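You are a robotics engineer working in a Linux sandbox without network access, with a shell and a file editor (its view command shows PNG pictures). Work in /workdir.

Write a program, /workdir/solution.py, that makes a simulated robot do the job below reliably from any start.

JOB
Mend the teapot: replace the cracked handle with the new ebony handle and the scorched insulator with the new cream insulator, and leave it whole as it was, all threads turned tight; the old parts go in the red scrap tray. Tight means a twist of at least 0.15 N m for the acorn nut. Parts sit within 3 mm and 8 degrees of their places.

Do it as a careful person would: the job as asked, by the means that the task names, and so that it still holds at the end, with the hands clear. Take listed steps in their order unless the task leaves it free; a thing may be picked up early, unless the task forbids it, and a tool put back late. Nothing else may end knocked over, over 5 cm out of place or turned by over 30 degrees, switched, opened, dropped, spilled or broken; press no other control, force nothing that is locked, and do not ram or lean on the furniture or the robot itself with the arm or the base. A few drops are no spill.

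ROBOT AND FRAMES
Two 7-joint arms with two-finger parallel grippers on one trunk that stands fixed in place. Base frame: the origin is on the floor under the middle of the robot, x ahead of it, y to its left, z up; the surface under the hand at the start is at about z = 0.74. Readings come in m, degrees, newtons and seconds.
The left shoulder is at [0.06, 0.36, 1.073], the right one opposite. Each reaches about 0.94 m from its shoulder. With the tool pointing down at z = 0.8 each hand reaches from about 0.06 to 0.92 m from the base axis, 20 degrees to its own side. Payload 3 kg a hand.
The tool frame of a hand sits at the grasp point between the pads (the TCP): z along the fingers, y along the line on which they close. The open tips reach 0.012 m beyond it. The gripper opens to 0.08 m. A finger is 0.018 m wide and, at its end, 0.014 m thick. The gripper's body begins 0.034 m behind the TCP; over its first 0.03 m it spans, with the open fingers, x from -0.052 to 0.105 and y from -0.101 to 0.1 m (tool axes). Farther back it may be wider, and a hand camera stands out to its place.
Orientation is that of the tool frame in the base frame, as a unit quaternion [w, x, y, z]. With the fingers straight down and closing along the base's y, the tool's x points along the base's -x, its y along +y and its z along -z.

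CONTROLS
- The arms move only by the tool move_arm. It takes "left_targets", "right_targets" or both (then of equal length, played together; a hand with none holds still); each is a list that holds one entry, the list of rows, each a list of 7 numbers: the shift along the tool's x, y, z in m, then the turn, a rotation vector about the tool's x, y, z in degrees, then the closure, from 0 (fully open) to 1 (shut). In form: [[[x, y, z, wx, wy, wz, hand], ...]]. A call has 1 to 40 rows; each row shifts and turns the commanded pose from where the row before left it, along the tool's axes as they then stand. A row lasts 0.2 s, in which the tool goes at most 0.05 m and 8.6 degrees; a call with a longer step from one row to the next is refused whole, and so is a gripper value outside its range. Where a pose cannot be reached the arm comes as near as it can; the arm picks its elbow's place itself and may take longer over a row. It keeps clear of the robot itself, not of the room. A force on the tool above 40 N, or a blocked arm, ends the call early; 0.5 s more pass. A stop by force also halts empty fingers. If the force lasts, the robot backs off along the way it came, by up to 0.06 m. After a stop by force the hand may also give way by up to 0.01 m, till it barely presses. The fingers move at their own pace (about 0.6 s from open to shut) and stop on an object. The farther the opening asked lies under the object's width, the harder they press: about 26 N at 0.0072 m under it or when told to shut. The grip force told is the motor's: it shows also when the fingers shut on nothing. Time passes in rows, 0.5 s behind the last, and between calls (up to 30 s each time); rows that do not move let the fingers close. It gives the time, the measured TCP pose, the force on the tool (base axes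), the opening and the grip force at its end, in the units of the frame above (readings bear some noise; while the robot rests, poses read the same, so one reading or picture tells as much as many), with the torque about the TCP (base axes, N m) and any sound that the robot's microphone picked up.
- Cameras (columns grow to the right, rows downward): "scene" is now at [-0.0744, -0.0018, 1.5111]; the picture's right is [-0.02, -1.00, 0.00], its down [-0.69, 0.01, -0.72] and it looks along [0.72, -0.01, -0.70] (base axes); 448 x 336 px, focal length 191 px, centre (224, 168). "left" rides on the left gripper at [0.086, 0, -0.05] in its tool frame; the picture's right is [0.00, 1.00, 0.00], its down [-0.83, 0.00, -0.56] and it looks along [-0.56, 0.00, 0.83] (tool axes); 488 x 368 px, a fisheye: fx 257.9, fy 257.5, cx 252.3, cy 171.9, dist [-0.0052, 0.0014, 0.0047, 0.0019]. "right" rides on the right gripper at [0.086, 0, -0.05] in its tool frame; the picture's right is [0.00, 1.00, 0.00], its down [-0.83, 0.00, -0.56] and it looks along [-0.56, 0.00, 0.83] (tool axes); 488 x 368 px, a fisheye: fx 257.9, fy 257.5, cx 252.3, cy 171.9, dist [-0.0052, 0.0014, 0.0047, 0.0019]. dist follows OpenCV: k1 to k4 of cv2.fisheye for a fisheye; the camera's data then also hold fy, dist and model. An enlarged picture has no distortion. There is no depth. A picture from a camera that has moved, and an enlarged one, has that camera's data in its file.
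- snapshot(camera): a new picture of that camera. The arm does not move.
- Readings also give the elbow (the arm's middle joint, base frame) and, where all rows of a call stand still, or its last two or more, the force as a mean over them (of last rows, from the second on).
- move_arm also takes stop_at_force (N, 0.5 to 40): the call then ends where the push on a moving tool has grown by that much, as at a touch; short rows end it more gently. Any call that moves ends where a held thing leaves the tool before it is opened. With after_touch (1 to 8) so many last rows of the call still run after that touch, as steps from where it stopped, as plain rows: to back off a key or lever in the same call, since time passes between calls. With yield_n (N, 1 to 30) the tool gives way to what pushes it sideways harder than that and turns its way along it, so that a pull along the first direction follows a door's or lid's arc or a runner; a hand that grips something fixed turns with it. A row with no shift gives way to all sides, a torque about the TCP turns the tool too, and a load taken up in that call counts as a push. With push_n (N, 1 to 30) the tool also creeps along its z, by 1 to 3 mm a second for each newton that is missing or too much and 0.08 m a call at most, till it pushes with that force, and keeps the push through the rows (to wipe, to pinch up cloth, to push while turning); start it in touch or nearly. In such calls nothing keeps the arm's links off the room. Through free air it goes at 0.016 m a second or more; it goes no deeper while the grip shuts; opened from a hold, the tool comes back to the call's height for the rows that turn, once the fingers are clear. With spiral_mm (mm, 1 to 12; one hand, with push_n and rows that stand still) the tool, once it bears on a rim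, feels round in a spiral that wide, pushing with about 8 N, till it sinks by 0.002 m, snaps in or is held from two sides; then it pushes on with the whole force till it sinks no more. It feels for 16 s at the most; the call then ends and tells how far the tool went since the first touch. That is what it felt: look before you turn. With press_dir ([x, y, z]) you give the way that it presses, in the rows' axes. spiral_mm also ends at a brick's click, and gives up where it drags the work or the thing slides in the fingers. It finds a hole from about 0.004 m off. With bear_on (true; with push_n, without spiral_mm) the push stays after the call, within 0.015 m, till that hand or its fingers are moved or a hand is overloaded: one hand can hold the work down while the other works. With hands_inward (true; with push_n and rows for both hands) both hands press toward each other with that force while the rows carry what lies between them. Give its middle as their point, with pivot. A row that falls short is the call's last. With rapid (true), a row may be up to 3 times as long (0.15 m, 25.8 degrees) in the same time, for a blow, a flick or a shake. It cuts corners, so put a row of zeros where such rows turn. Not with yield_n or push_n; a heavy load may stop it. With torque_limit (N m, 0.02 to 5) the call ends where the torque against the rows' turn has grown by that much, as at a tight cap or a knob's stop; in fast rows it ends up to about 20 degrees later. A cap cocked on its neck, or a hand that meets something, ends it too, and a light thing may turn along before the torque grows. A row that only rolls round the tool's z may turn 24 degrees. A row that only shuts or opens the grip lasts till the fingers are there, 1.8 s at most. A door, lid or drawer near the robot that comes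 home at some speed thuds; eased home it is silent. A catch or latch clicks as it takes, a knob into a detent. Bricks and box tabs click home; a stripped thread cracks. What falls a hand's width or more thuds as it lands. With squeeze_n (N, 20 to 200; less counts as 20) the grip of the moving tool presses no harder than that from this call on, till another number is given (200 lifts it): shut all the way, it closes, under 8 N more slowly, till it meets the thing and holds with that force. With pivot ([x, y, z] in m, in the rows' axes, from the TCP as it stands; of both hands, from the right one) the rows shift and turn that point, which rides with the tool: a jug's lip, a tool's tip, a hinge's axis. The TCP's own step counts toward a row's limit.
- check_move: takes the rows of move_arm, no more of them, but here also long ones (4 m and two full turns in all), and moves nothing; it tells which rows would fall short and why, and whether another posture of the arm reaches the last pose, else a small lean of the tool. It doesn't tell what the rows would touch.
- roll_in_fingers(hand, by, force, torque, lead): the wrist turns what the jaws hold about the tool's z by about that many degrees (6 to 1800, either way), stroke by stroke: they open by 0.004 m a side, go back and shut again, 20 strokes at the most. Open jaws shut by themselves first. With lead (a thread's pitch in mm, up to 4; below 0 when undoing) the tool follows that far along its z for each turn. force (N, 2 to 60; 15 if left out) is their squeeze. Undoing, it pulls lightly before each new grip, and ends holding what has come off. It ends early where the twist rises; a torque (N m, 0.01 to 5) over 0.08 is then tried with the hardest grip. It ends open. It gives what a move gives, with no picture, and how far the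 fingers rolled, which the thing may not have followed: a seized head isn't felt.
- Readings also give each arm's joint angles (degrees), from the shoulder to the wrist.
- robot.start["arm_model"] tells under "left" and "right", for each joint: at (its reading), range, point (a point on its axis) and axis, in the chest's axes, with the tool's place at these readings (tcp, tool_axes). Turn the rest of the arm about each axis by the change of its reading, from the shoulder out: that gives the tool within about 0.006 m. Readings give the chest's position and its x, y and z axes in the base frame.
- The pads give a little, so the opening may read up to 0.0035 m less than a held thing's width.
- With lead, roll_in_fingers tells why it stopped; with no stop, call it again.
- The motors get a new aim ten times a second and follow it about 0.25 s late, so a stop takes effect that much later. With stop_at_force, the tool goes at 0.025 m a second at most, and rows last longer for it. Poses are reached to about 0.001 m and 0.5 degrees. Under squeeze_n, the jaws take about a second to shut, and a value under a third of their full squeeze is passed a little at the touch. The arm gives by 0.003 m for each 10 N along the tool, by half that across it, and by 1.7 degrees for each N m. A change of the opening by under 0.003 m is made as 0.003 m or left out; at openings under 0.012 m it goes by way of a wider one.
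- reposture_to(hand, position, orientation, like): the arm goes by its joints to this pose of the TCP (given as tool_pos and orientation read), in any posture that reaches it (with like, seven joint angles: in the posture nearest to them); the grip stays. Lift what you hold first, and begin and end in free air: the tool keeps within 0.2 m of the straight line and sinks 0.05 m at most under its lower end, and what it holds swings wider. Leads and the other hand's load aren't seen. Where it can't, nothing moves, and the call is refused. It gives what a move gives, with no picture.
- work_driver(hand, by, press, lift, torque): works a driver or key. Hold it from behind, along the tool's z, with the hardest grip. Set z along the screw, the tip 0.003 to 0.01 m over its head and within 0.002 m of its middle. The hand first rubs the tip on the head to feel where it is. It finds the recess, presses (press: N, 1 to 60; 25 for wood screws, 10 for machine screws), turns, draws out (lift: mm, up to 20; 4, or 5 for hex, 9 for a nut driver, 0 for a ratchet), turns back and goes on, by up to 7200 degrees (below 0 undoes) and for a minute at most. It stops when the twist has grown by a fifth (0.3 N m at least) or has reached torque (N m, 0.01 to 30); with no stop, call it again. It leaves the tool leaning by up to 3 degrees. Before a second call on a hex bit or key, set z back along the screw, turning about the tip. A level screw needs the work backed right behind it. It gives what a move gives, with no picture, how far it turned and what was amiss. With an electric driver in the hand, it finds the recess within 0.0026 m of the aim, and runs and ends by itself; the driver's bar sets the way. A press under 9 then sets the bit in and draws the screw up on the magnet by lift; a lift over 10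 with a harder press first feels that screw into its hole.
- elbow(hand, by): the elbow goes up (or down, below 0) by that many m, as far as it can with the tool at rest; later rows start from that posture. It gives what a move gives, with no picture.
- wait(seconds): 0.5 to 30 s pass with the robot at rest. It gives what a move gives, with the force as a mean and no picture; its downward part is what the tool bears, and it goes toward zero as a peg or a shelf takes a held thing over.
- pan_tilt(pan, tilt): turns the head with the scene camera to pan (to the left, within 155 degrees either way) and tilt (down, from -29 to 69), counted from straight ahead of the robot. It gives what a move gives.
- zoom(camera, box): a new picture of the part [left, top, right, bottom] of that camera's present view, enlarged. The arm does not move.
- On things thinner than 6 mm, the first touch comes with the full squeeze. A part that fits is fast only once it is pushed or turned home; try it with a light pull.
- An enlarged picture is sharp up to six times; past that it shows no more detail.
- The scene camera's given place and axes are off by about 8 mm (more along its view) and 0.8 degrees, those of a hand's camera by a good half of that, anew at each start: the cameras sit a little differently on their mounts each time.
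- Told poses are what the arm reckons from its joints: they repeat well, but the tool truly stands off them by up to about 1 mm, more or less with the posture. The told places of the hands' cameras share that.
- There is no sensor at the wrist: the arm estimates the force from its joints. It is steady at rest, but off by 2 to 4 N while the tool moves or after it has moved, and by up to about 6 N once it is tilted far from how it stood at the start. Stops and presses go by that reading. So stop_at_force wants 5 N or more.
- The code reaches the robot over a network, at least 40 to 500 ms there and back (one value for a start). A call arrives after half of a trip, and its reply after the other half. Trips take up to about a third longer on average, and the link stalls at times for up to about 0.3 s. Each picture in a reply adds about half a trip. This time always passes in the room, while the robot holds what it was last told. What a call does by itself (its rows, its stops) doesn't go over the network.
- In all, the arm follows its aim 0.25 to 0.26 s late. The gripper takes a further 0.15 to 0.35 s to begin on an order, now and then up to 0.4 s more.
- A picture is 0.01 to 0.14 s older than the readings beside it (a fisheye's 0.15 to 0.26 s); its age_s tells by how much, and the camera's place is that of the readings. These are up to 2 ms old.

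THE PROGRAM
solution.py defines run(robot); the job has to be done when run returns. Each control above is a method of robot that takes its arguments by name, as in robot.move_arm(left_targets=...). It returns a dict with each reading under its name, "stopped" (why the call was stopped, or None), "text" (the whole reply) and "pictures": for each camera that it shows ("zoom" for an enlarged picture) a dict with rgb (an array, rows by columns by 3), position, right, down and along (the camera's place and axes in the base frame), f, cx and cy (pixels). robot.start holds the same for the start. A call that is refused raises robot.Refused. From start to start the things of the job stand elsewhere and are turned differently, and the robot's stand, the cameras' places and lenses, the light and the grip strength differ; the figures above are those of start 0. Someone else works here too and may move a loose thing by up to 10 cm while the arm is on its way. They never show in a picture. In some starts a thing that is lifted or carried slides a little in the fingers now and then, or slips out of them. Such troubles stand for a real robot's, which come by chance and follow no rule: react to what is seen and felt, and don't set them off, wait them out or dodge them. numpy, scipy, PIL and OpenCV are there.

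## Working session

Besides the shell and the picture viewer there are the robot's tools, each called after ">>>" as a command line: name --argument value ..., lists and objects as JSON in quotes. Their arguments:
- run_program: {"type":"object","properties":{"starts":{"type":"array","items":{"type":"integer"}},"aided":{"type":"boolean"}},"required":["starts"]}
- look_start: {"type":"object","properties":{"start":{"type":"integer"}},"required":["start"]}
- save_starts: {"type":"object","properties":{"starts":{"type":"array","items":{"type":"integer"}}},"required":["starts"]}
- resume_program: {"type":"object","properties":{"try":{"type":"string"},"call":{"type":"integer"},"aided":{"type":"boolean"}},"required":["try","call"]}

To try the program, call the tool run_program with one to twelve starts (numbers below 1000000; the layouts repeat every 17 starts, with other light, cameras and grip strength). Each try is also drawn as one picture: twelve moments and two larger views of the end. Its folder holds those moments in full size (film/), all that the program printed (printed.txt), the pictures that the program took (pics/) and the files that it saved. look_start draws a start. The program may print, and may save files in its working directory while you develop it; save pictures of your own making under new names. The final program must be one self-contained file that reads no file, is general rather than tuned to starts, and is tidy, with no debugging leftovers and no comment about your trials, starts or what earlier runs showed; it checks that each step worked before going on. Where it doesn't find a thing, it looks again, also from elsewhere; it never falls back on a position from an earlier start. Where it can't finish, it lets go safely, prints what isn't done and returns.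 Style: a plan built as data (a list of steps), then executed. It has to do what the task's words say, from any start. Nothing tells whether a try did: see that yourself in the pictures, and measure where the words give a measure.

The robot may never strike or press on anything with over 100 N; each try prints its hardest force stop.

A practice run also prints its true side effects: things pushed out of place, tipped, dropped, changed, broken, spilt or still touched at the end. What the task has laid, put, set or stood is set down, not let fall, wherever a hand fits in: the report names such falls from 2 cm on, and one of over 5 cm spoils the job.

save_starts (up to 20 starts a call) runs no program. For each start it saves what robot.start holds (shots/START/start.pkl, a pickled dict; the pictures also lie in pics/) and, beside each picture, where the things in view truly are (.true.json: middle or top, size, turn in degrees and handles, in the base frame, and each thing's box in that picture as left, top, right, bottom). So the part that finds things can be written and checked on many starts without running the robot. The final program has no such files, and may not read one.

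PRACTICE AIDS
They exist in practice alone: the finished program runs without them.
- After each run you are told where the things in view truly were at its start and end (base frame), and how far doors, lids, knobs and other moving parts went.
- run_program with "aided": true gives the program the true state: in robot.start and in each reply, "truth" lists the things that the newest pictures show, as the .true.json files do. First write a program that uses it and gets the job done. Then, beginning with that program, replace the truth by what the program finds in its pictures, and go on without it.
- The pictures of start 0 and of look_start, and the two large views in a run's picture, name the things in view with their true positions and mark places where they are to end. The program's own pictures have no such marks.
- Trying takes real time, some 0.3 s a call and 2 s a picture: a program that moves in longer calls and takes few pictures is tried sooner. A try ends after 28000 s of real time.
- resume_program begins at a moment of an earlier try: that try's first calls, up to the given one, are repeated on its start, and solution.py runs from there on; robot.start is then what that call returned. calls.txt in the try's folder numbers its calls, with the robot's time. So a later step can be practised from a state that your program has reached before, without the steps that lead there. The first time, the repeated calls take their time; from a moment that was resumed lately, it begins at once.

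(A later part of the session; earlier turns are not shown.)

```bash
cd /workdir && cat src/30_arm.py
```

```text
# ---------------------------------------------------------------- the arms

CRUISE = 0.99
REACH = 0.78
WRIST_PLAY = 145
WRIST = np.array([0, 0, -0.17])
EMPTY = 0.008
FAST, GENTLE, SLOW, CREEP = 0.045, 0.016, 0.012, 0.002


class Arm:
    """One arm with its fingers and camera. Paces are in metres a row."""

    def __init__(self, robot, side):
        self.robot, self.side, self.sign = robot, side, 1 if side == "left" else -1
        self.shoulder = np.array([0.06, 0.36 * self.sign, 1.073])
        self.rest = Pose.tool((0.41, 0.58 * self.sign, 1.12), 0)
        self.lens, self.mount = robot.start["pictures"][side], Mount()
        self.closure, self.load, self.held, self.other = 0.0, None, None, None
        self.note(robot.start)
        self.eye, self.first_posture = self.pose.inverse() @ camera_pose(self.lens), self.joints

    def note(self, reply):
        w, x, y, z = reply[f"{self.side}_orientation"]
        self.pose = Pose(np.array(reply[f"{self.side}_tool_pos"], float), Rotation.from_quat([x, y, z, w]).as_matrix())
        self.opening, self.twist = reply[f"{self.side}_opening"], reply[f"{self.side}_torque"][2]
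        self.weight = -reply[f"{self.side}_ft_force"][2]
        self.joints = [float(angle) for angle in reply[f"{self.side}_joint angles"]]

    def outward(self, point):
        return bearing(point - self.shoulder)

    def easy_yaw(self, point):
        """The yaw at which the wrist is in the middle of its range."""
        return self.outward(point) - 45 * self.sign

    def angles(self, pose):
        """Yaw and lean of a tool pose, the yaw counted through the wrist's range."""
        yaw, middle = bearing(pose.R[:, 1]) - 90, self.easy_yaw(pose.p)
        return np.array([middle + wrap(yaw - middle), np.degrees(np.arcsin(pose.R[:, 2] @ heading(yaw)))])

    def reaches(self, pose):
        """Near the shoulder the fingers cannot lean far outward without the wrist flipping over."""
        distance, turned_by = flat(pose(WRIST) - self.shoulder), self.angles(pose)[0] - self.easy_yaw(pose.p)
        lean_out = np.degrees(np.arcsin(pose.R[:, 2] @ heading(self.outward(pose.p))))
        return max(0.28, 0.24 + lean_out / 90) < distance <= REACH and abs(turned_by) <= WRIST_PLAY

    def clearance(self, tool, points):
        """How far the hand, its camera and the wrist's joints, which stand out toward the elbow, stay from the points."""
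        wrist = tool @ Pose.upright(ORIGIN, bearing(tool.inverse()(self.shoulder + 0.5 * UP)))
        seen, joints = tool.inverse()(points)[:, None], wrist(WRIST_JOINTS * [1, self.sign, 1])
        return min(np.maximum(HAND_BOXES[:, 0] - seen, seen - HAND_BOXES[:, 1]).max(2).min(),
                   np.linalg.norm(points[:, None] - joints, axis=2).min() - WRIST_RADIUS)

    def within_reach(self, point, z):
        out = at_height(point - self.shoulder, 0)
        return at_height(self.shoulder + out * np.clip(flat(out), 0.33, REACH - 0.03) / flat(out), z)

    def play(self, rows, **options):
        """Runs rows of shift and turn; tells whether a stop that was asked for has ended them."""
        rows = [[*map(float, row), self.closure] for row in rows]
        for first in range(0, len(rows), 40):
            reply = self.robot.move_arm(**{f"{self.side}_targets": [rows[first:first + 40]]}, **options)
            self.note(reply)
            if self.load and (self.opening < EMPTY or "left the tool" in (reply["stopped"] or "")):
                lost, self.load = self.load, None
                lost.lose((self.pose @ self.held).p)
                raise Trouble(f"the {lost.name} has left the fingers")
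            if reply["stopped"] and not options:
                raise Trouble(f"the {self.side} arm was stopped: {reply['stopped']}")
            if reply["stopped"]:
                return True
        return False

    def path(self, poses, pace=FAST):
        """The poses a row apart that lead through the given ones, the wrist going straight as seen from above."""
        way = [poses[0]]
        for start, goal in zip(poses, poses[1:]):
            first, last = self.angles(start), self.angles(goal)
            count = int(max(np.linalg.norm(goal(WRIST) - start(WRIST)) / pace, np.linalg.norm(last - first) / 7.8)) + 1
            for share in np.arange(1, count + 1) / count:
                wrist = Pose.tool(start(WRIST) + share * (goal(WRIST) - start(WRIST)), *(first + share * (last - first)))
                way.append(Pose(at_height(wrist(-WRIST), start.p[2] + share * (goal.p[2] - start.p[2])), wrist.R))
        return way

    def go(self, *goals, pace=FAST, still=0, **options):
        way, rows = self.path([self.pose, *goals], pace), []
        for before, pose in zip(way, way[1:]):
            step = before.inverse() @ pose
            swing = Rotation.from_matrix(step.R).as_rotvec(degrees=True)
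            shifts, swings = int(np.linalg.norm(step.p) / 0.049) + 1, int(np.linalg.norm(swing) / 8.5) + 1
            rows += [[*step.p / shifts * (k <= 0), *swing / swings * (k >= 0)] for k in range(1 - shifts, swings)]
        stopped = self.play(rows + [[0] * 6] * still, **options)
        if not stopped and np.linalg.norm(self.pose.p - goals[-1].p) > 0.012:
            raise Trouble(f"the {self.side} arm falls short")
        return stopped

    def aloft(self, pose):
        """The pose raised over everything on the bench and drawn in, as the reach is shorter up there."""
        excess = max(0.0, flat(pose(WRIST) - self.shoulder) - REACH + 0.025)
        return Pose(pose.p - excess * heading(self.outward(pose.p)), pose.R).at_least(CRUISE)

    def cross_to(self, goal):
        self.go(self.pose.at_least(CRUISE - 0.06), self.aloft(self.pose), self.aloft(goal))

    def travel(self, goal):
        """Goes up, over everything on the bench and down to the goal, the other arm being out of the way."""
        self.other.park()
        if flat(goal.p - self.pose.p) > 0.02 or np.abs(self.angles(goal) - self.angles(self.pose)).max() > 10:
            self.cross_to(goal)
        self.arrive(goal)

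    def arrive(self, goal):
        self.go(goal, pace=SLOW, still=2)

    @property
    def wound_up(self):
        return np.abs(self.joints[:5:2]).max() > 105

    def park(self):
        """Takes the arm aside, and back to its first posture if its shoulder, upper arm or forearm has rolled over."""
        if np.linalg.norm(self.pose.p - self.rest.p) < 0.02:
            return
        try:
            self.cross_to(self.rest)
        finally:
            if self.wound_up:
                with suppress(self.robot.Refused):
                    self.note(self.robot.reposture_to(hand=self.side, position=self.rest.p.tolist(),
                                                      orientation=[0, 0, 1, 0], like=self.first_posture))

    def lower(self, goal, force=6):
        """Creeps down until it bears on something, a little past the goal at most; gives the height left."""
        self.go(goal.raised(-force * 0.0004), pace=CREEP, stop_at_force=force)
        return self.pose.p[2] - goal.p[2]

    def roll(self, degrees, lead=0.0, pace=23.5, **options):
        """Turns about the fingers' axis, clockwise seen from above, advancing by `lead` each turn."""
        count = int(abs(degrees) / pace) + 1
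        return self.play([[0, 0, lead * degrees / 360 / count, 0, 0, degrees / count]] * count, **options)

    def open(self, opening):
        self.closure, self.load = 1 - opening / 0.08, None
        self.play([[0] * 6])

    def shut(self, width, less=0.0):
        """Grips a thing that is that wide, or up to so much less."""
        self.closure = 1.0
        for rows in (1, 3):
            self.play([[0] * 6] * rows)
            if -0.0025 - less <= self.opening - width <= 0.0025:
                return
        raise Trouble(f"the {self.side} fingers shut on {self.opening * 1000:.0f} mm, not on {width * 1000:.0f} mm")

    def look(self, point, radius, at_load=False):
        """An enlarged view of what lies within `radius` of the point."""
        seen = (self.pose @ self.eye @ self.mount.error).inverse()(point)
        focal, size = self.lens["f"], np.array(self.lens["rgb"].shape[1::-1])
        middle = seen[:2] / flat(seen) * np.arctan2(flat(seen), seen[2]) * focal + [self.lens["cx"], self.lens["cy"]]
        half = np.clip(np.arctan(radius / np.linalg.norm(seen)) * focal, 50, 160)
        middle = np.clip(middle, half, size - half)
        picture = self.robot.zoom(camera=self.side, box=[int(v) for v in (*middle - half, *middle + half)])["pictures"]["zoom"]
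        tool = Pose(self.pose.p, camera_pose(picture).R @ self.eye.R.T)
        blockers = [piece for yaw in (0, 180)
                    for piece in placed(FINGER, tool @ Pose.upright(self.opening / 2 * heading(yaw + 90), yaw))]
        if self.load and not at_load:
            blockers += placed(self.load.kind.shape, tool @ self.held)
        return View(picture, self.mount, tool @ self.eye, blockers)
```

```bash
cd /workdir && cat src/40_bench.py
```

```text
# ---------------------------------------------------------------- what is where

PITCH = 0.001
OVER_POT = BENCH + 0.209
BENCH_GRID = patch((0.68, 0.15, 0), 0.38, 0.7)
LEAN_BACK, LEAN_FORTH, RIGHTS_ITSELF = -46, 26, 33


@dataclass(eq=False)
class Thing:
    """`seat` is its place on the teapot, `pose` its last known place on the bench, `turns` how far a nut is undone.

    A thing that has `fallen` may lie anywhere and anyhow; `tilt` tells how, once it has been looked at.
    """
    name: str
    kind: Kind
    seat: Pose = None
    fitted: bool = False
    pose: Pose = None
    turns: float = 0.0
    fallen: bool = False
    tilt: float = 0.0

    @property
    def perch(self):
        return self.seat.raised(self.turns * PITCH)

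    def lose(self, point):
        self.fitted, self.fallen, self.pose = False, True, Pose(at_height(point, BENCH))


@dataclass
class Grip:
    """A way to take a thing that lies at `pose`; it is `square` if the thing can be fitted from it."""
    awkwardness: float
    arm: Arm
    pose: Pose
    tool: Pose
    square: bool


class Workbench:
    """Finds the things, keeps track of them and chooses places and grips."""

    def __init__(self, robot):
        self.robot, self.head = robot, Mount()
        self.arms = {side: Arm(robot, side) for side in ("left", "right")}
        self.arms["left"].other, self.arms["right"].other = self.arms["right"], self.arms["left"]
        self.things = {thing.name: thing for thing in (
            Thing("teapot", POT), Thing("scrap tray", TRAY), Thing("leaflet", LEAFLET),
            Thing("ebony handle", handle_kind("black")), Thing("new insulator", ring_kind("cream")),
            Thing("cracked handle", handle_kind("brown"), Pose.upright((0, 0, HANDLE_SEAT)), True),
            Thing("scorched insulator", ring_kind("burnt"), Pose.upright((STUD, 0, RING_SEAT)), True),
            Thing("sound insulator", ring_kind("cream"), Pose.upright((-STUD, 0, RING_SEAT)), True),
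            Thing("left nut", NUT, Pose.upright((STUD, 0, NUT_SEAT)), True),
            Thing("right nut", NUT, Pose.upright((-STUD, 0, NUT_SEAT)), True))}
        self.pot, self.tray = self.things["teapot"], self.things["scrap tray"]
        self.home, self.panorama, self.portraits, self.failed = None, [], [], []
        self.bare, self.edges = np.zeros(BENCH_GRID.shape[:2], bool), None

    def kind_of(self, thing, but=None, besides=()):
        """The teapot's looks take in the parts that are on it."""
        if thing is not self.pot:
            return thing.kind
        fitted = [part for part in self.things.values() if part.fitted and part is not but or part in besides]
        shape = [piece for part in fitted for piece in placed(part.kind.shape[:1], part.perch)]
        probes = [("dark", block((-60, -22, -10, 0, 10, 22, 60), (-3, 3), [150])) for part in fitted if part.kind.period]
        return Kind(POT.shape + shape, POT.probes + probes, POT.period)

    def missing(self):
        """The parts that were lost near the teapot and may be on their seats after all."""
        taken = [id(part.seat) for part in self.things.values() if part.fitted]
        return [part for part in self.standing()
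                if part.fallen and id(part.seat) not in taken and flat(part.pose.p - self.pot.pose(part.seat.p)) < 0.13]

    def looks(self, thing):
        """The ways that a thing may look."""
        doubtful = self.missing() if thing is self.pot else []
        return [*(self.kind_of(thing, besides=[part]) for part in doubtful), self.kind_of(thing)]

    def standing(self, *but):
        """The things whose place on the bench is known."""
        away = [*but, *(arm.load for arm in self.arms.values())]
        return [thing for thing in self.things.values() if thing.pose and not thing.fitted and thing not in away]

    def in_tray(self, points):
        return bool(self.tray.pose) and (np.abs(self.tray.pose.inverse()(points)[..., :2]) < [0.09, 0.055]).all()

    def ground(self, point):
        return at_height(point, BENCH + TRAY_FLOOR * self.in_tray(point))

    def nearest(self, point):
        return min(self.arms.values(), key=lambda arm: flat(point - arm.shoulder))

    def across(self):
        """The yaw at which a hand looks square at the handle, away from the robot."""
        return wrap(self.pot.pose.yaw + 90, 180)

    def stretch(self, pose):
        """How far an arm has to reach for the farther stud, were the teapot at that pose."""
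        return max(flat(pose([x, 0, 0]) - arm.shoulder) for x in (-STUD, STUD) for arm in self.arms.values())

    # -- looking

    def others(self, thing):
        """The pieces that a part must not be taken for."""
        standing = self.standing(thing) if thing not in (self.pot, self.tray) else []
        return [piece for other in standing if other is not self.tray for piece in placed(self.kind_of(other).shape, other.pose)]

    def spot(self, thing, views, grid, decoys=()):
        poses = (spot(views, kind, grid, [*self.others(thing), *decoys], thing.fallen) for kind in self.looks(thing))
        pose = next(filter(None, poses), None)
        if pose and thing is self.pot and thing.pose:
            pose = Pose.upright(pose.p, thing.pose.yaw + wrap(pose.yaw - thing.pose.yaw, 180))
        if pose:
            thing.pose = Pose(self.ground(pose.p) if thing.seat else at_height(pose.p, BENCH), pose.R)
        return bool(pose)

    def map_bench(self, views):
        """Notes where the bench is bare; floor that looks like it is cut off by the bench's rim."""
        behind = BENCH_GRID[..., 0] > BENCH_GRID[..., 0].mean()
        for view in views:
            _, areas = cv2.connectedComponents((view.showing("bench", BENCH_GRID) > 0.5).astype(np.uint8))
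            known = areas[(self.bare | behind) & (areas > 0)]
            if len(known):
                self.bare |= areas == np.bincount(known).argmax()
        self.edges = ConvexHull(BENCH_GRID[self.bare][:, :2]).equations

    def inland(self, points):
        """How far points lie from the bench's near edge and its ends."""
        edges = self.edges[self.edges[:, 0] < 0.5]
        return -(points[..., :2] @ edges[:, :2].T + edges[:, 2]).max(-1)

    def overview(self):
        """Three enlarged views from the head that cover the bench, the arms being parked."""
        for arm in self.arms.values():
            arm.park()
        self.robot.pan_tilt(pan=7, tilt=46)
        whole, views = View(self.robot.snapshot(camera="scene")["pictures"]["scene"], self.head), []
        for y in (-0.2, 0.12, 0.44):
            middle, half = whole.pixels(np.array([0.66, y, BENCH + 0.02])), np.array([0.3, 0.225]) * whole.f
            box = [int(v) for v in (*middle - half, *middle + half)]
            views.append(View(self.robot.zoom(camera="scene", box=box)["pictures"]["zoom"], self.head))
        return views

    def places_to_look(self, thing):
        last = thing.pose.p if thing.pose else BENCH_GRID.mean((0, 1))
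        if thing.pose:
            yield last
        yield from (guess.p for _, guess in guesses(self.overview(), self.kind_of(thing), BENCH_GRID, self.others(thing))[:3])
        behind_pot = [self.pot.pose.p + 0.16 * heading(way) for way in (0, 90, -90, 180) if self.pot.pose]
        everywhere = block((0.48, 0.66, 0.84), np.arange(-0.32, 0.8, 0.2), [BENCH])
        yield from behind_pot + sorted(everywhere, key=lambda point: flat(point - last))

    def find(self, thing, arms=None):
        """Looks from above where the thing was last seen, then from the head, then all over the bench."""
        decoys = []
        for point in self.places_to_look(thing):
            arm = min(arms or self.arms.values(), key=lambda each: flat(point - each.shoulder))
            yaw, height = arm.outward(point), 0.11 * (thing is self.pot)
            if arm.wound_up:
                arm.park()
            arm.travel(Pose.tool(arm.within_reach(point - 0.04 * heading(yaw), CRUISE + 0.8 * height), yaw))
            view = arm.look(point + height * UP, 0.17)
            self.map_bench([view])
            for _ in range(3):
                if not self.spot(thing, [view], patch(point, 0.2, 0.2), decoys):
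                    break
                if not thing.fallen or self.inspect(thing):
                    return view
                decoys += placed(thing.kind.shape, thing.pose)
            thing.fallen = bool(thing.seat and thing.pose)
        raise Trouble(f"the {thing.name} is not to be seen")

    def inspect(self, thing):
        """Looks at a fallen thing from four sides to learn how it lies; tells whether it is really there."""
        arm, views = self.nearest(thing.pose.p), []
        over = arm.within_reach(thing.pose.p, CRUISE - 0.01)
        for swing in (80, -10, -100, -185):
            arm.travel(Pose.tool(over, arm.outward(over) + swing * arm.sign))
            views.append(arm.look(thing.pose.p + 0.01 * UP, 0.1 if thing.kind.period else 0.04))
        pose, thing.tilt = lie_of(views, thing.kind, thing.pose, self.others(thing))
        if pose:
            thing.pose, thing.fallen = Pose(self.ground(pose.p), pose.R), bool(thing.tilt)
        return bool(pose)

    def miss_pot(self, arm):
        """Finds the teapot anew and has the step begun again."""
        self.find(self.pot, [arm])
        raise Trouble("the teapot is not where it was")

    def sight_pot(self, arm, tool, swings, approach):
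        """Measures the teapot from two sides, the hand being close over it and swung from the pose `tool`."""
        side, views = np.sign(arm.easy_yaw(tool.p) - arm.angles(tool)[0]), []
        for swing, move in zip(swings, (approach, arm.arrive)):
            move(Pose(tool.p, turn(np.radians(side * swing) * UP) @ tool.R))
            views.append(arm.look(at_height((2 * self.pot.pose.p + tool.p) / 3, BENCH + 0.135), 0.085))
        fits = [settle(views, kind.shape, self.pot.pose, [0.014, 0.014, 0.001, 0, 0, 0.12]) for kind in self.looks(self.pot)]
        pose, share = max(fits, key=lambda fit: fit[1])
        if share < 0.56:
            self.miss_pot(arm)
        self.pot.pose = pose
        return views

    def sight_seat(self, arm, seat):
        """Measures the teapot with the empty hand over that seat."""
        arm.closure = 0.3
        tool = Pose.tool(arm.within_reach(self.pot.pose(seat.p), OVER_POT), np.clip(self.across(), -20, 20))
        return self.sight_pot(arm, tool, (-40, 40), arm.travel)

    def gap_under(self, arm, thing):
        """How far a part stands over its seat on the teapot; None if it is not there."""
        views = self.sight_seat(arm, thing.seat)
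        pose, share = settle(views, thing.kind.shape[:1], self.pot.pose @ thing.perch, [0.001, 0.001, 0.007, 0, 0, 0.01])
        there = share > 0.5 and any(view.shows(thing.kind, pose) for view in views)
        return pose.p[2] - self.pot.pose(thing.seat.p)[2] if there else None

    # -- choosing places and grips

    def obstacles(self, *but):
        bulks = {"teapot": POT_BULK, "scrap tray": TRAY_BULK, "leaflet": LEAFLET_BULK}
        return np.vstack([thing.pose(bulks.get(thing.name, BAR_BULK if thing.kind.period else KNOB_BULK))
                          for thing in self.standing(*but)])

    def elbow_room(self, but):
        """A function that tells how far points are from anything on the bench, or from its edge."""
        def cells(points):
            return np.rint((points - BENCH_GRID[0, 0])[..., :2] / CELL).astype(np.int32)
        free = cv2.medianBlur(self.bare.astype(np.uint8), 5)
        cv2.fillConvexPoly(free, cv2.convexHull(cells(self.home(1.15 * POT_BULK))), 1)
        for thing in self.standing(but):
            cv2.fillConvexPoly(free, cv2.convexHull(cells(thing.pose(thing.kind.shape[0].points))), 0)
        room = cv2.distanceTransform(np.pad(free[1:-1, 1:-1], 1), cv2.DIST_L2, 5) * CELL
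        return lambda points: sample(room, cells(points)[None])[0]

    @staticmethod
    def grips(thing, arms, obstacles):
        """The ways to take a thing from the bench, the least awkward first."""
        kind, point, ways = thing.kind, thing.pose.p, []
        for arm in arms:
            outward = arm.outward(point)
            yaws = thing.pose.yaw + np.array([0, 180]) if kind.period else outward + np.arange(0, 360, 20)
            alongs = (0, -0.02, 0.02, -0.045, 0.045) if kind.period else [0]
            options = [(Pose.upright(point, yaw), yaw, lean, along, 200 * bool(thing.tilt))
                       for yaw, lean, along in block(yaws, (0, 10, 18, -22, -33), alongs)]
            if thing.tilt and not kind.period:
                for side, lean in block((-1, 1), (0, 13, 24, -22, -34, -44), [0])[:, :2]:
                    swing = lean - LEAN_BACK if side > 0 else LEAN_FORTH - lean
                    left = max(0, thing.tilt - ON_SIDE * (thing.tilt > ON_SIDE) - swing)
                    extra = 1.5 * left - 40 + 60 * (left > RIGHTS_ITSELF)
                    options.append((thing.pose @ kind.lying(thing.tilt), thing.pose.yaw + 90 * side, lean, 0, extra))
            for pose, yaw, lean, along, extra in options:
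                height = kind.grip_height + 0.003 * abs(np.sin(np.radians(2 * lean)))
                tool = Pose.tool(point + along * heading(yaw) + height * UP, yaw, lean)
                square = lean >= 0 and abs(along) < 0.03 and not thing.tilt
                strain = abs(lean) + 300 * abs(along) + abs(wrap(yaw - outward)) / 60 + 5 * flat(tool.p - arm.shoulder)
                room = arm.clearance(tool, obstacles) if arm.reaches(tool) else 0
                if room > 0.003:
                    ways.append(Grip(strain + extra + 20 * (not square) + 2500 * max(0, 0.016 - room), arm, pose, tool, square))
        return sorted(ways, key=lambda grip: grip.awkwardness)

    def best_grip(self, thing, arms):
        """Grips like those that have failed come last."""
        def cost(grip):
            ends = np.array([(0.1, 0, 0), WRIST])
            return grip.awkwardness + 60 * sum(np.abs(grip.tool(ends) - tool(ends)).max() < 0.02 for tool in self.failed)
        return min(self.grips(thing, arms, self.obstacles(thing)), key=cost, default=None)

    def work_place(self, wanted):
        """A place nearby for the teapot: square to the robot, both studs in reach of both arms, clear of the wanted things."""
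        room, start = self.elbow_room(self.pot), self.pot.pose
        choices = [self.grips(thing, self.arms.values(), self.obstacles(thing, self.pot))[:40] for thing in wanted]

        def cost(pose):
            stretch, way, bulk = self.stretch(pose), room(np.linspace(start.p, pose.p, 25)), pose(POT_BULK)
            if way.min() < min(0.09, way[0] - 0.002) or stretch > REACH + 0.03:
                return np.inf
            awkward = sum(next((grip.awkwardness - grips[0].awkwardness for grip in grips
                                if grip.arm.clearance(grip.tool, bulk) > 0.018), 300) for grips in choices)
            effort = max(0, abs(self.across()) - 10) / 30 if pose is start else 0.15 + flat(pose.p - start.p)
            cramped, exposed = max(0, 0.115 - way[-1]), max(0, 0.56 - pose.p[0])
            return effort + awkward / 100 + 20 * max(0, stretch - 0.755) + 3 * cramped + 2 * exposed

        places = block(np.arange(0.48, 0.72, 0.012), np.arange(-0.1, 0.22, 0.012), [BENCH])
        return min([start, *(Pose.upright(place, start.yaw - self.across()) for place in [start.p, *places])], key=cost)

    def landing(self, arm, point, yaw):
        """The tool pose that puts the arm's load down at the point, so that it comes to stand, or else to lie on its side."""
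        lean = np.degrees(np.arctan2(-arm.held.R[0, 2], -arm.held.R[2, 2]))
        if not LEAN_BACK - RIGHTS_ITSELF <= lean <= LEAN_FORTH + RIGHTS_ITSELF:
            lean -= ON_SIDE * np.sign(lean)
        tool = Pose.tool(ORIGIN, yaw, np.clip(lean, LEAN_BACK, LEAN_FORTH))
        load = (tool @ arm.held)(arm.load.kind.shape[0].points)
        lowest = min(load[:, 2].min(), tool(FINGER[0].points)[:, 2].min())
        return Pose(self.ground(point) - at_height(load.mean(0), lowest), tool.R)

    def free_place(self, arm, near, taker):
        """The tool pose that puts the arm's load on a bare spot away from the edge, where the arm `taker` can get at it."""
        points, obstacles, tilted = BENCH_GRID[::8, ::8].reshape(-1, 3), self.obstacles(), bool(arm.load.tilt)
        cramped = np.maximum(0, 0.065 + 0.065 * tilted - self.elbow_room(arm.load)(points))
        exposed = np.maximum(0, 0.22 - self.inland(points))
        way, stretch = (np.linalg.norm((points - origin)[:, :2], axis=1) for origin in (near, taker.shoulder))

        def roomy(hand, tool):
            return hand.reaches(tool) and hand.clearance(tool, obstacles) > 0.025

        for point in points[np.argsort(way + 5 * cramped + 2 * exposed + 2 * np.maximum(0, stretch - 0.68))]:
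            swings = np.array([0, -30, 30, -60, 60, -90, -120])
            sideways = arm.outward(point) - 90 * arm.sign
            if flat(point - taker.within_reach(point, BENCH)) < 0.001 and any(
                    roomy(taker, Pose.tool(point + 0.014 * UP, yaw)) for yaw in taker.outward(point) + taker.sign * swings):
                for yaw in (sideways if tilted else arm.angles(arm.pose)[0], *(arm.outward(point) + arm.sign * swings)):
                    tool = self.landing(arm, point, yaw)
                    if roomy(arm, tool):
                        return tool
        raise Trouble(f"there is no room for the {arm.load.name}")

    @staticmethod
    def facing(arm, point, yaw, hand):
        """The easier of the two tool poses that bring a load to the point, turned to the yaw or its opposite."""
        def strain(tool):
            return abs(arm.angles(tool)[0] - arm.easy_yaw(point)) + 360 * (not arm.reaches(tool))
        return min((Pose.upright(point, way) @ hand for way in (yaw, yaw + 180)), key=strain)
```

```bash
cd /workdir && cat src/45_handling.py
```

```text
# ---------------------------------------------------------------- taking, carrying and putting down

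OVER_BENCH = BENCH + 0.055
POT_WEIGHT = 8.0
BESIDE_HOLE = (0, 0.006, 0)
PECKS = sorted(block(np.arange(-4, 5) * 0.0009, np.arange(-2, 3) * 0.0009, [0]), key=lambda p: np.hypot(p[0], 1.6 * p[1]))[:21]


class Handling(Workbench):
    def peril(self, route):
        """How apt a round thing that fell on this route would be to roll off the bench; the teapot throws it outward."""
        points = np.vstack([np.linspace(a.p, b.p, int(np.linalg.norm(b.p - a.p) / 0.004) + 1) for a, b in zip(route, route[1:])])
        out = (points - self.pot.pose.p) * [1, 1, 0]
        thrown = np.linalg.norm(out, axis=1) < 0.08
        room = np.maximum(0, self.inland(points + 0.25 * unit(out) * thrown[:, None]))
        run = 0.04 + 0.45 * (points[:, 2] - BENCH) + 0.08 * thrown
        return np.sum(0.02 + np.exp(-(room / run) ** 2))

    def route(self, arm, goal):
        """A way for the load that keeps close over the bench, and climbs or descends on the safest side of the teapot."""
        first, last = arm.pose.at_least(OVER_BENCH), goal.at_least(OVER_BENCH)
        low, high = sorted((first, last), key=lambda pose: pose.p[2])
        stairs = [Pose(high.p + (low.p - high.p) * min(1, 0.22 / max(flat(low.p - high.p), 1e-6)), high.R)]
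        if not arm.load.kind.period:
            stairs += [Pose.upright(high.p + far * heading(way), swing) @ Pose(ORIGIN, high.R)
                       for swing in (0, -50, 50) for far in (0.1, 0.125, 0.15, 0.18) for way in range(0, 360, 15)]
        overhead = [first, first.at_least(OVER_POT), last.at_least(OVER_POT), last]
        routes = [[first, *(Pose(at_height(stair.p, end.p[2]), stair.R) for end in (first, last)), last] for stair in stairs]
        nuts = [part.perch(KNOB_BULK) for part in self.things.values() if part.fitted and part.kind is NUT]
        tall = np.vstack([self.pot.pose(np.vstack([POT_BULK[POT_BULK[:, 2] < STUD_TOP], *nuts])), self.obstacles(self.pot)])
        tall = tall[tall[:, 2] > BENCH + 0.03]

        def passable(poses):
            return all(map(arm.reaches, poses)) and all(arm.clearance(pose, tall) > 0.015 for pose in poses)

        return next(route for route in sorted([*routes, overhead], key=self.peril)
                    if route is overhead or passable(route[1:3]) and passable(arm.path(route, SLOW)[2:-2]))

    def carry(self, arm, goal):
        arm.other.park()
        arm.go(*self.route(arm, goal), pace=GENTLE)
        arm.arrive(goal)

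    @staticmethod
    def grasp(arm, thing, pose, tool):
        """Comes down round the thing, which is at `pose`, and shuts the fingers on it."""
        arm.closure = 0.45
        arm.go(tool.raised(0.018), pace=SLOW)
        if arm.go(tool, pace=0.005, stop_at_force=10) and arm.pose.p[2] > tool.p[2] + 0.002:
            raise Trouble(f"the fingers met something on their way to the {thing.name}")
        arm.shut(thing.kind.width, 0.009 * bool(thing.tilt))
        arm.held = Pose(arm.pose.inverse()(pose.p) * [1, 0, 1], tool.R.T @ pose.R)

    def take(self, thing, grip):
        """Lifts a thing from the bench, after a last look from close by."""
        arm, pose, kind = grip.arm, grip.pose, thing.kind
        self.failed.append(grip.tool)
        arm.closure = 0.45
        arm.travel(grip.tool.raised(0.045))
        if not thing.tilt:
            view = arm.look(pose.p + 0.01 * UP, 0.09 if kind.period else 0.035)
            pose, _ = settle([view], kind.shape, pose, [0.005, 0.005, 0, 0, 0, 0.05 * bool(kind.period)])
            if not view.shows(kind, pose):
                raise Trouble(f"the {thing.name} is no longer where it was seen")
        thing.fallen = True
        self.grasp(arm, thing, pose, pose @ grip.pose.inverse() @ grip.tool)
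        arm.load, thing.fallen, self.failed = thing, bool(thing.tilt), []
        arm.go(arm.pose.raised(0.02), pace=SLOW)

    @staticmethod
    def tip_over(grip):
        """Rolls a handle from its narrow side on to its face, one fingertip bearing on its edge and drawing it along."""
        arm, tool = grip.arm, grip.tool
        way = tool.R[:, 1] * np.sign(tool.R[:, 1] @ (BENCH_GRID.mean((0, 1)) - tool.p))
        arm.closure = 0.45
        arm.travel(Pose(tool.p - 0.018 * way + 0.03 * UP, tool.R))
        arm.lower(arm.pose.raised(-0.012))
        stroke = np.array([(0, -2.5), (1, -2.5), (15, -5), (30, 0), (30, 20)]) / 1000
        arm.go(*(Pose(arm.pose.p + ahead * way + rise * UP, tool.R) for ahead, rise in stroke), pace=0.004)

    def make_ready(self, thing, arms):
        """Sees to it that a thing stands upright where one of the arms can take it squarely; gives that grip."""
        for _ in range(7):
            self.find(thing)
            grip = not thing.tilt and self.best_grip(thing, arms) or self.best_grip(thing, self.arms.values())
            if not grip:
                self.move_pot(self.work_place([thing]))
            elif grip.square and grip.arm in arms:
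                return grip
            elif thing.kind.period and thing.tilt and grip.arm.clearance(grip.tool, self.obstacles(thing)) > 0.055:
                self.tip_over(grip)
            else:
                self.take(thing, grip)
                self.lay_aside(grip.arm, thing.pose.p, grip.arm if grip.arm in arms else grip.arm.other)
        raise Trouble(f"the {thing.name} cannot be got at")

    def pick(self, thing, arms):
        """Takes a thing from the bench, unless a hand has it already; gives the arm that holds it."""
        if not any(arm.load is thing for arm in arms):
            self.take(thing, self.make_ready(thing, arms))
        return next(arm for arm in arms if arm.load is thing)

    def set_down(self, arm, tool):
        """Lowers the load till it bears, the hand going to the pose `tool`, and lets go of it."""
        thing = arm.load
        self.carry(arm, tool.raised(0.014))
        for _ in range(3):
            if arm.lower(tool) < 0.002:
                break
        else:
            thing.fallen = True
        middle = (arm.pose @ arm.held)(thing.kind.shape[0].points.mean(0))
        thing.pose = Pose.upright(self.ground(middle), arm.angles(tool)[0])
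        arm.open(thing.kind.width + 0.012)
        arm.go(arm.pose.raised(0.04), pace=SLOW)

    def lay_aside(self, arm, near=None, taker=None):
        near = self.pot.pose.p + 0.19 * heading(100 * arm.sign) if near is None else near
        self.set_down(arm, self.free_place(arm, near, taker or arm))

    def grasp_on_pot(self, arm, thing, deeper=0.0):
        """Shuts the fingers on a part that sits on the teapot."""
        self.sight_seat(arm, thing.seat)
        point, hand = self.pot.pose(thing.perch.p), Pose.tool((thing.kind.grip_height - deeper) * UP, 0)
        tool = self.facing(arm, point, self.pot.pose.yaw if thing.kind.period else self.across(), hand)
        arm.go(tool.at_least(OVER_POT))
        try:
            self.grasp(arm, thing, tool @ hand.inverse(), tool)
        finally:
            if arm.opening < EMPTY:
                thing.lose(point)

    def watch_pot(self, arm, thing):
        """Measures the teapot, which may have swivelled about the part in the fingers; tells whether it is still there."""
        stud = Pose(at_height(thing.seat.p, 0))
        view = arm.look(self.pot.pose(at_height(thing.seat.p / 3, 0.12)), 0.08)
        view.blockers += placed(thing.kind.shape, arm.pose @ arm.held)
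        shape = placed(self.kind_of(self.pot, thing).shape, stud.inverse())
        pose, share = settle([view], shape, self.pot.pose @ stud, [0.001, 0.001, 0.002, 0, 0, 0.28])
        if share > 0.45:
            self.pot.pose = pose @ stud.inverse()
        return share > 0.45

    @staticmethod
    def comes_free(arm):
        """Lifts a gripped part a little and feels whether the teapot's weight hangs on it; if so, lets it down again."""
        start = arm.pose
        for lift in (0.007, 0.011):
            arm.go(start.raised(lift), pace=CREEP, still=1)
            if arm.weight < POT_WEIGHT / 2:
                return True
        arm.go(start, pace=CREEP)
        return False

    @staticmethod
    def lift_off(arm, thing):
        """Draws a gripped part up off its studs."""
        thing.fitted, arm.load = False, thing
        arm.go(arm.pose.at_least(BENCH + STUD_TOP + 0.03), pace=0.005)

    @staticmethod
    def check_load(arm):
        """Measures how the load lies between the fingers; the farther it seems to have slid sideways, the more proof is asked."""
        thing, expected = arm.load, arm.pose @ arm.held
        view = arm.look(expected.p + 0.008 * UP, 0.09 if thing.kind.period else 0.028, at_load=True)
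        blur, wobble = (0.0017, 0) if thing.kind is NUT else (0.001, 0.15)
        fits = [settle([view], thing.kind.shape, expected, [sideways, 0.0005, 0.008, 0, wobble, 0.01 * bool(thing.kind.period)])
                for sideways in (0.0005, 0.002, 0.008)]
        pose, proof = max(((pose, share - 30 * flat(pose.p - expected.p)) for pose, share in fits), key=lambda fit: fit[1])
        slide, tilt = expected.inverse()(pose.p), np.degrees(np.arccos(min(1, pose.R[:, 2] @ expected.R[:, 2])))
        if proof > 0.55 and (flat(slide) > blur or abs(slide[2]) > 0.002 or tilt > 1.5):
            arm.held = arm.pose.inverse() @ pose
        if proof < 0.38 or tilt > 15:
            raise Trouble(f"the {thing.name} has slid in the fingers")

    def put_on(self, arm, seat):
        """Lowers the load over its studs on to the seat, feeling round if it lands on top of them.

        A nut sinks so little before its thread catches that the top of the stud is felt first.
        """
        thing, entry = arm.load, STUD_TOP - seat.p[2]

        def seated():
            yaw = self.pot.pose.yaw if thing.kind.period else self.across()
            return self.facing(arm, self.pot.pose(seat.p), yaw, arm.held.inverse())

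        def peck(shift):
            aim = Pose(Pose.upright(tool.p, arm.angles(tool)[0])(shift), tool.R)
            arm.go(aim.raised(entry + 0.0025), pace=SLOW, still=1)
            left = arm.lower(aim)
            if left < -0.001 and not self.watch_pot(arm, thing):
                self.miss_pot(arm)
            return left

        def caught():
            return thing.kind is NUT and not self.comes_free(arm)

        swings = (95, 40) if thing.kind.period else (55, 0)
        self.sight_pot(arm, seated().at_least(OVER_POT), swings, lambda goal: self.carry(arm, goal))
        self.check_load(arm)
        tool = seated()
        arm.go(tool.raised(entry + 0.012))
        if thing.kind is NUT:
            entry = peck(BESIDE_HOLE)
        if not (caught() or any(peck(shift) < entry - 0.0018 or caught() for shift in PECKS)):
            raise Trouble(f"the {thing.name} does not go on")
        for force in (10, 18, 28):
            if arm.pose.p[2] > tool.p[2] + 0.0015 and thing.kind is not NUT:
                arm.lower(Pose(at_height(arm.pose.p, tool.p[2]), tool.R), force)
        thing.fitted, arm.load = True, None

    def move_pot(self, place):
        """Stands the teapot at the place: lifted just clear of the bench if its handle is fast, else slid."""
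        if flat(place.p - self.pot.pose.p) < 0.012 and abs(wrap(place.yaw - self.pot.pose.yaw)) < 8:
            return
        arm = min(self.arms.values(), key=lambda each: max(flat(p - each.shoulder) for p in (place.p, self.pot.pose.p)))
        fitted = [part for part in self.things.values() if part.fitted]
        handle = next((part for part in fitted if part.kind.period), None)
        fast = sum(part.kind is NUT and part.turns < 1 for part in fitted) == 2
        self.grasp_on_pot(arm, handle or self.things["sound insulator"], 0.0045)
        hand = arm.pose.inverse() @ self.pot.pose
        tool = Pose(at_height(place.p, self.pot.pose.p[2]), place.R) @ hand.inverse()
        try:
            if fast:
                arm.go(arm.pose.raised(0.007), tool.raised(0.007), pace=SLOW)
            arm.go(tool.raised(-0.002 * fast), pace=CREEP if fast else 0.004)
        finally:
            carried = arm.pose @ hand
            self.pot.pose = Pose.upright(at_height(carried.p, BENCH), carried.yaw)
        arm.open(0.045)
        arm.go(arm.pose.raised(0.06), pace=SLOW)
        self.find(self.pot, [arm])
        if handle and flat(place.p - self.pot.pose.p) > 0.02:
            raise Trouble("the teapot has not come along")
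```

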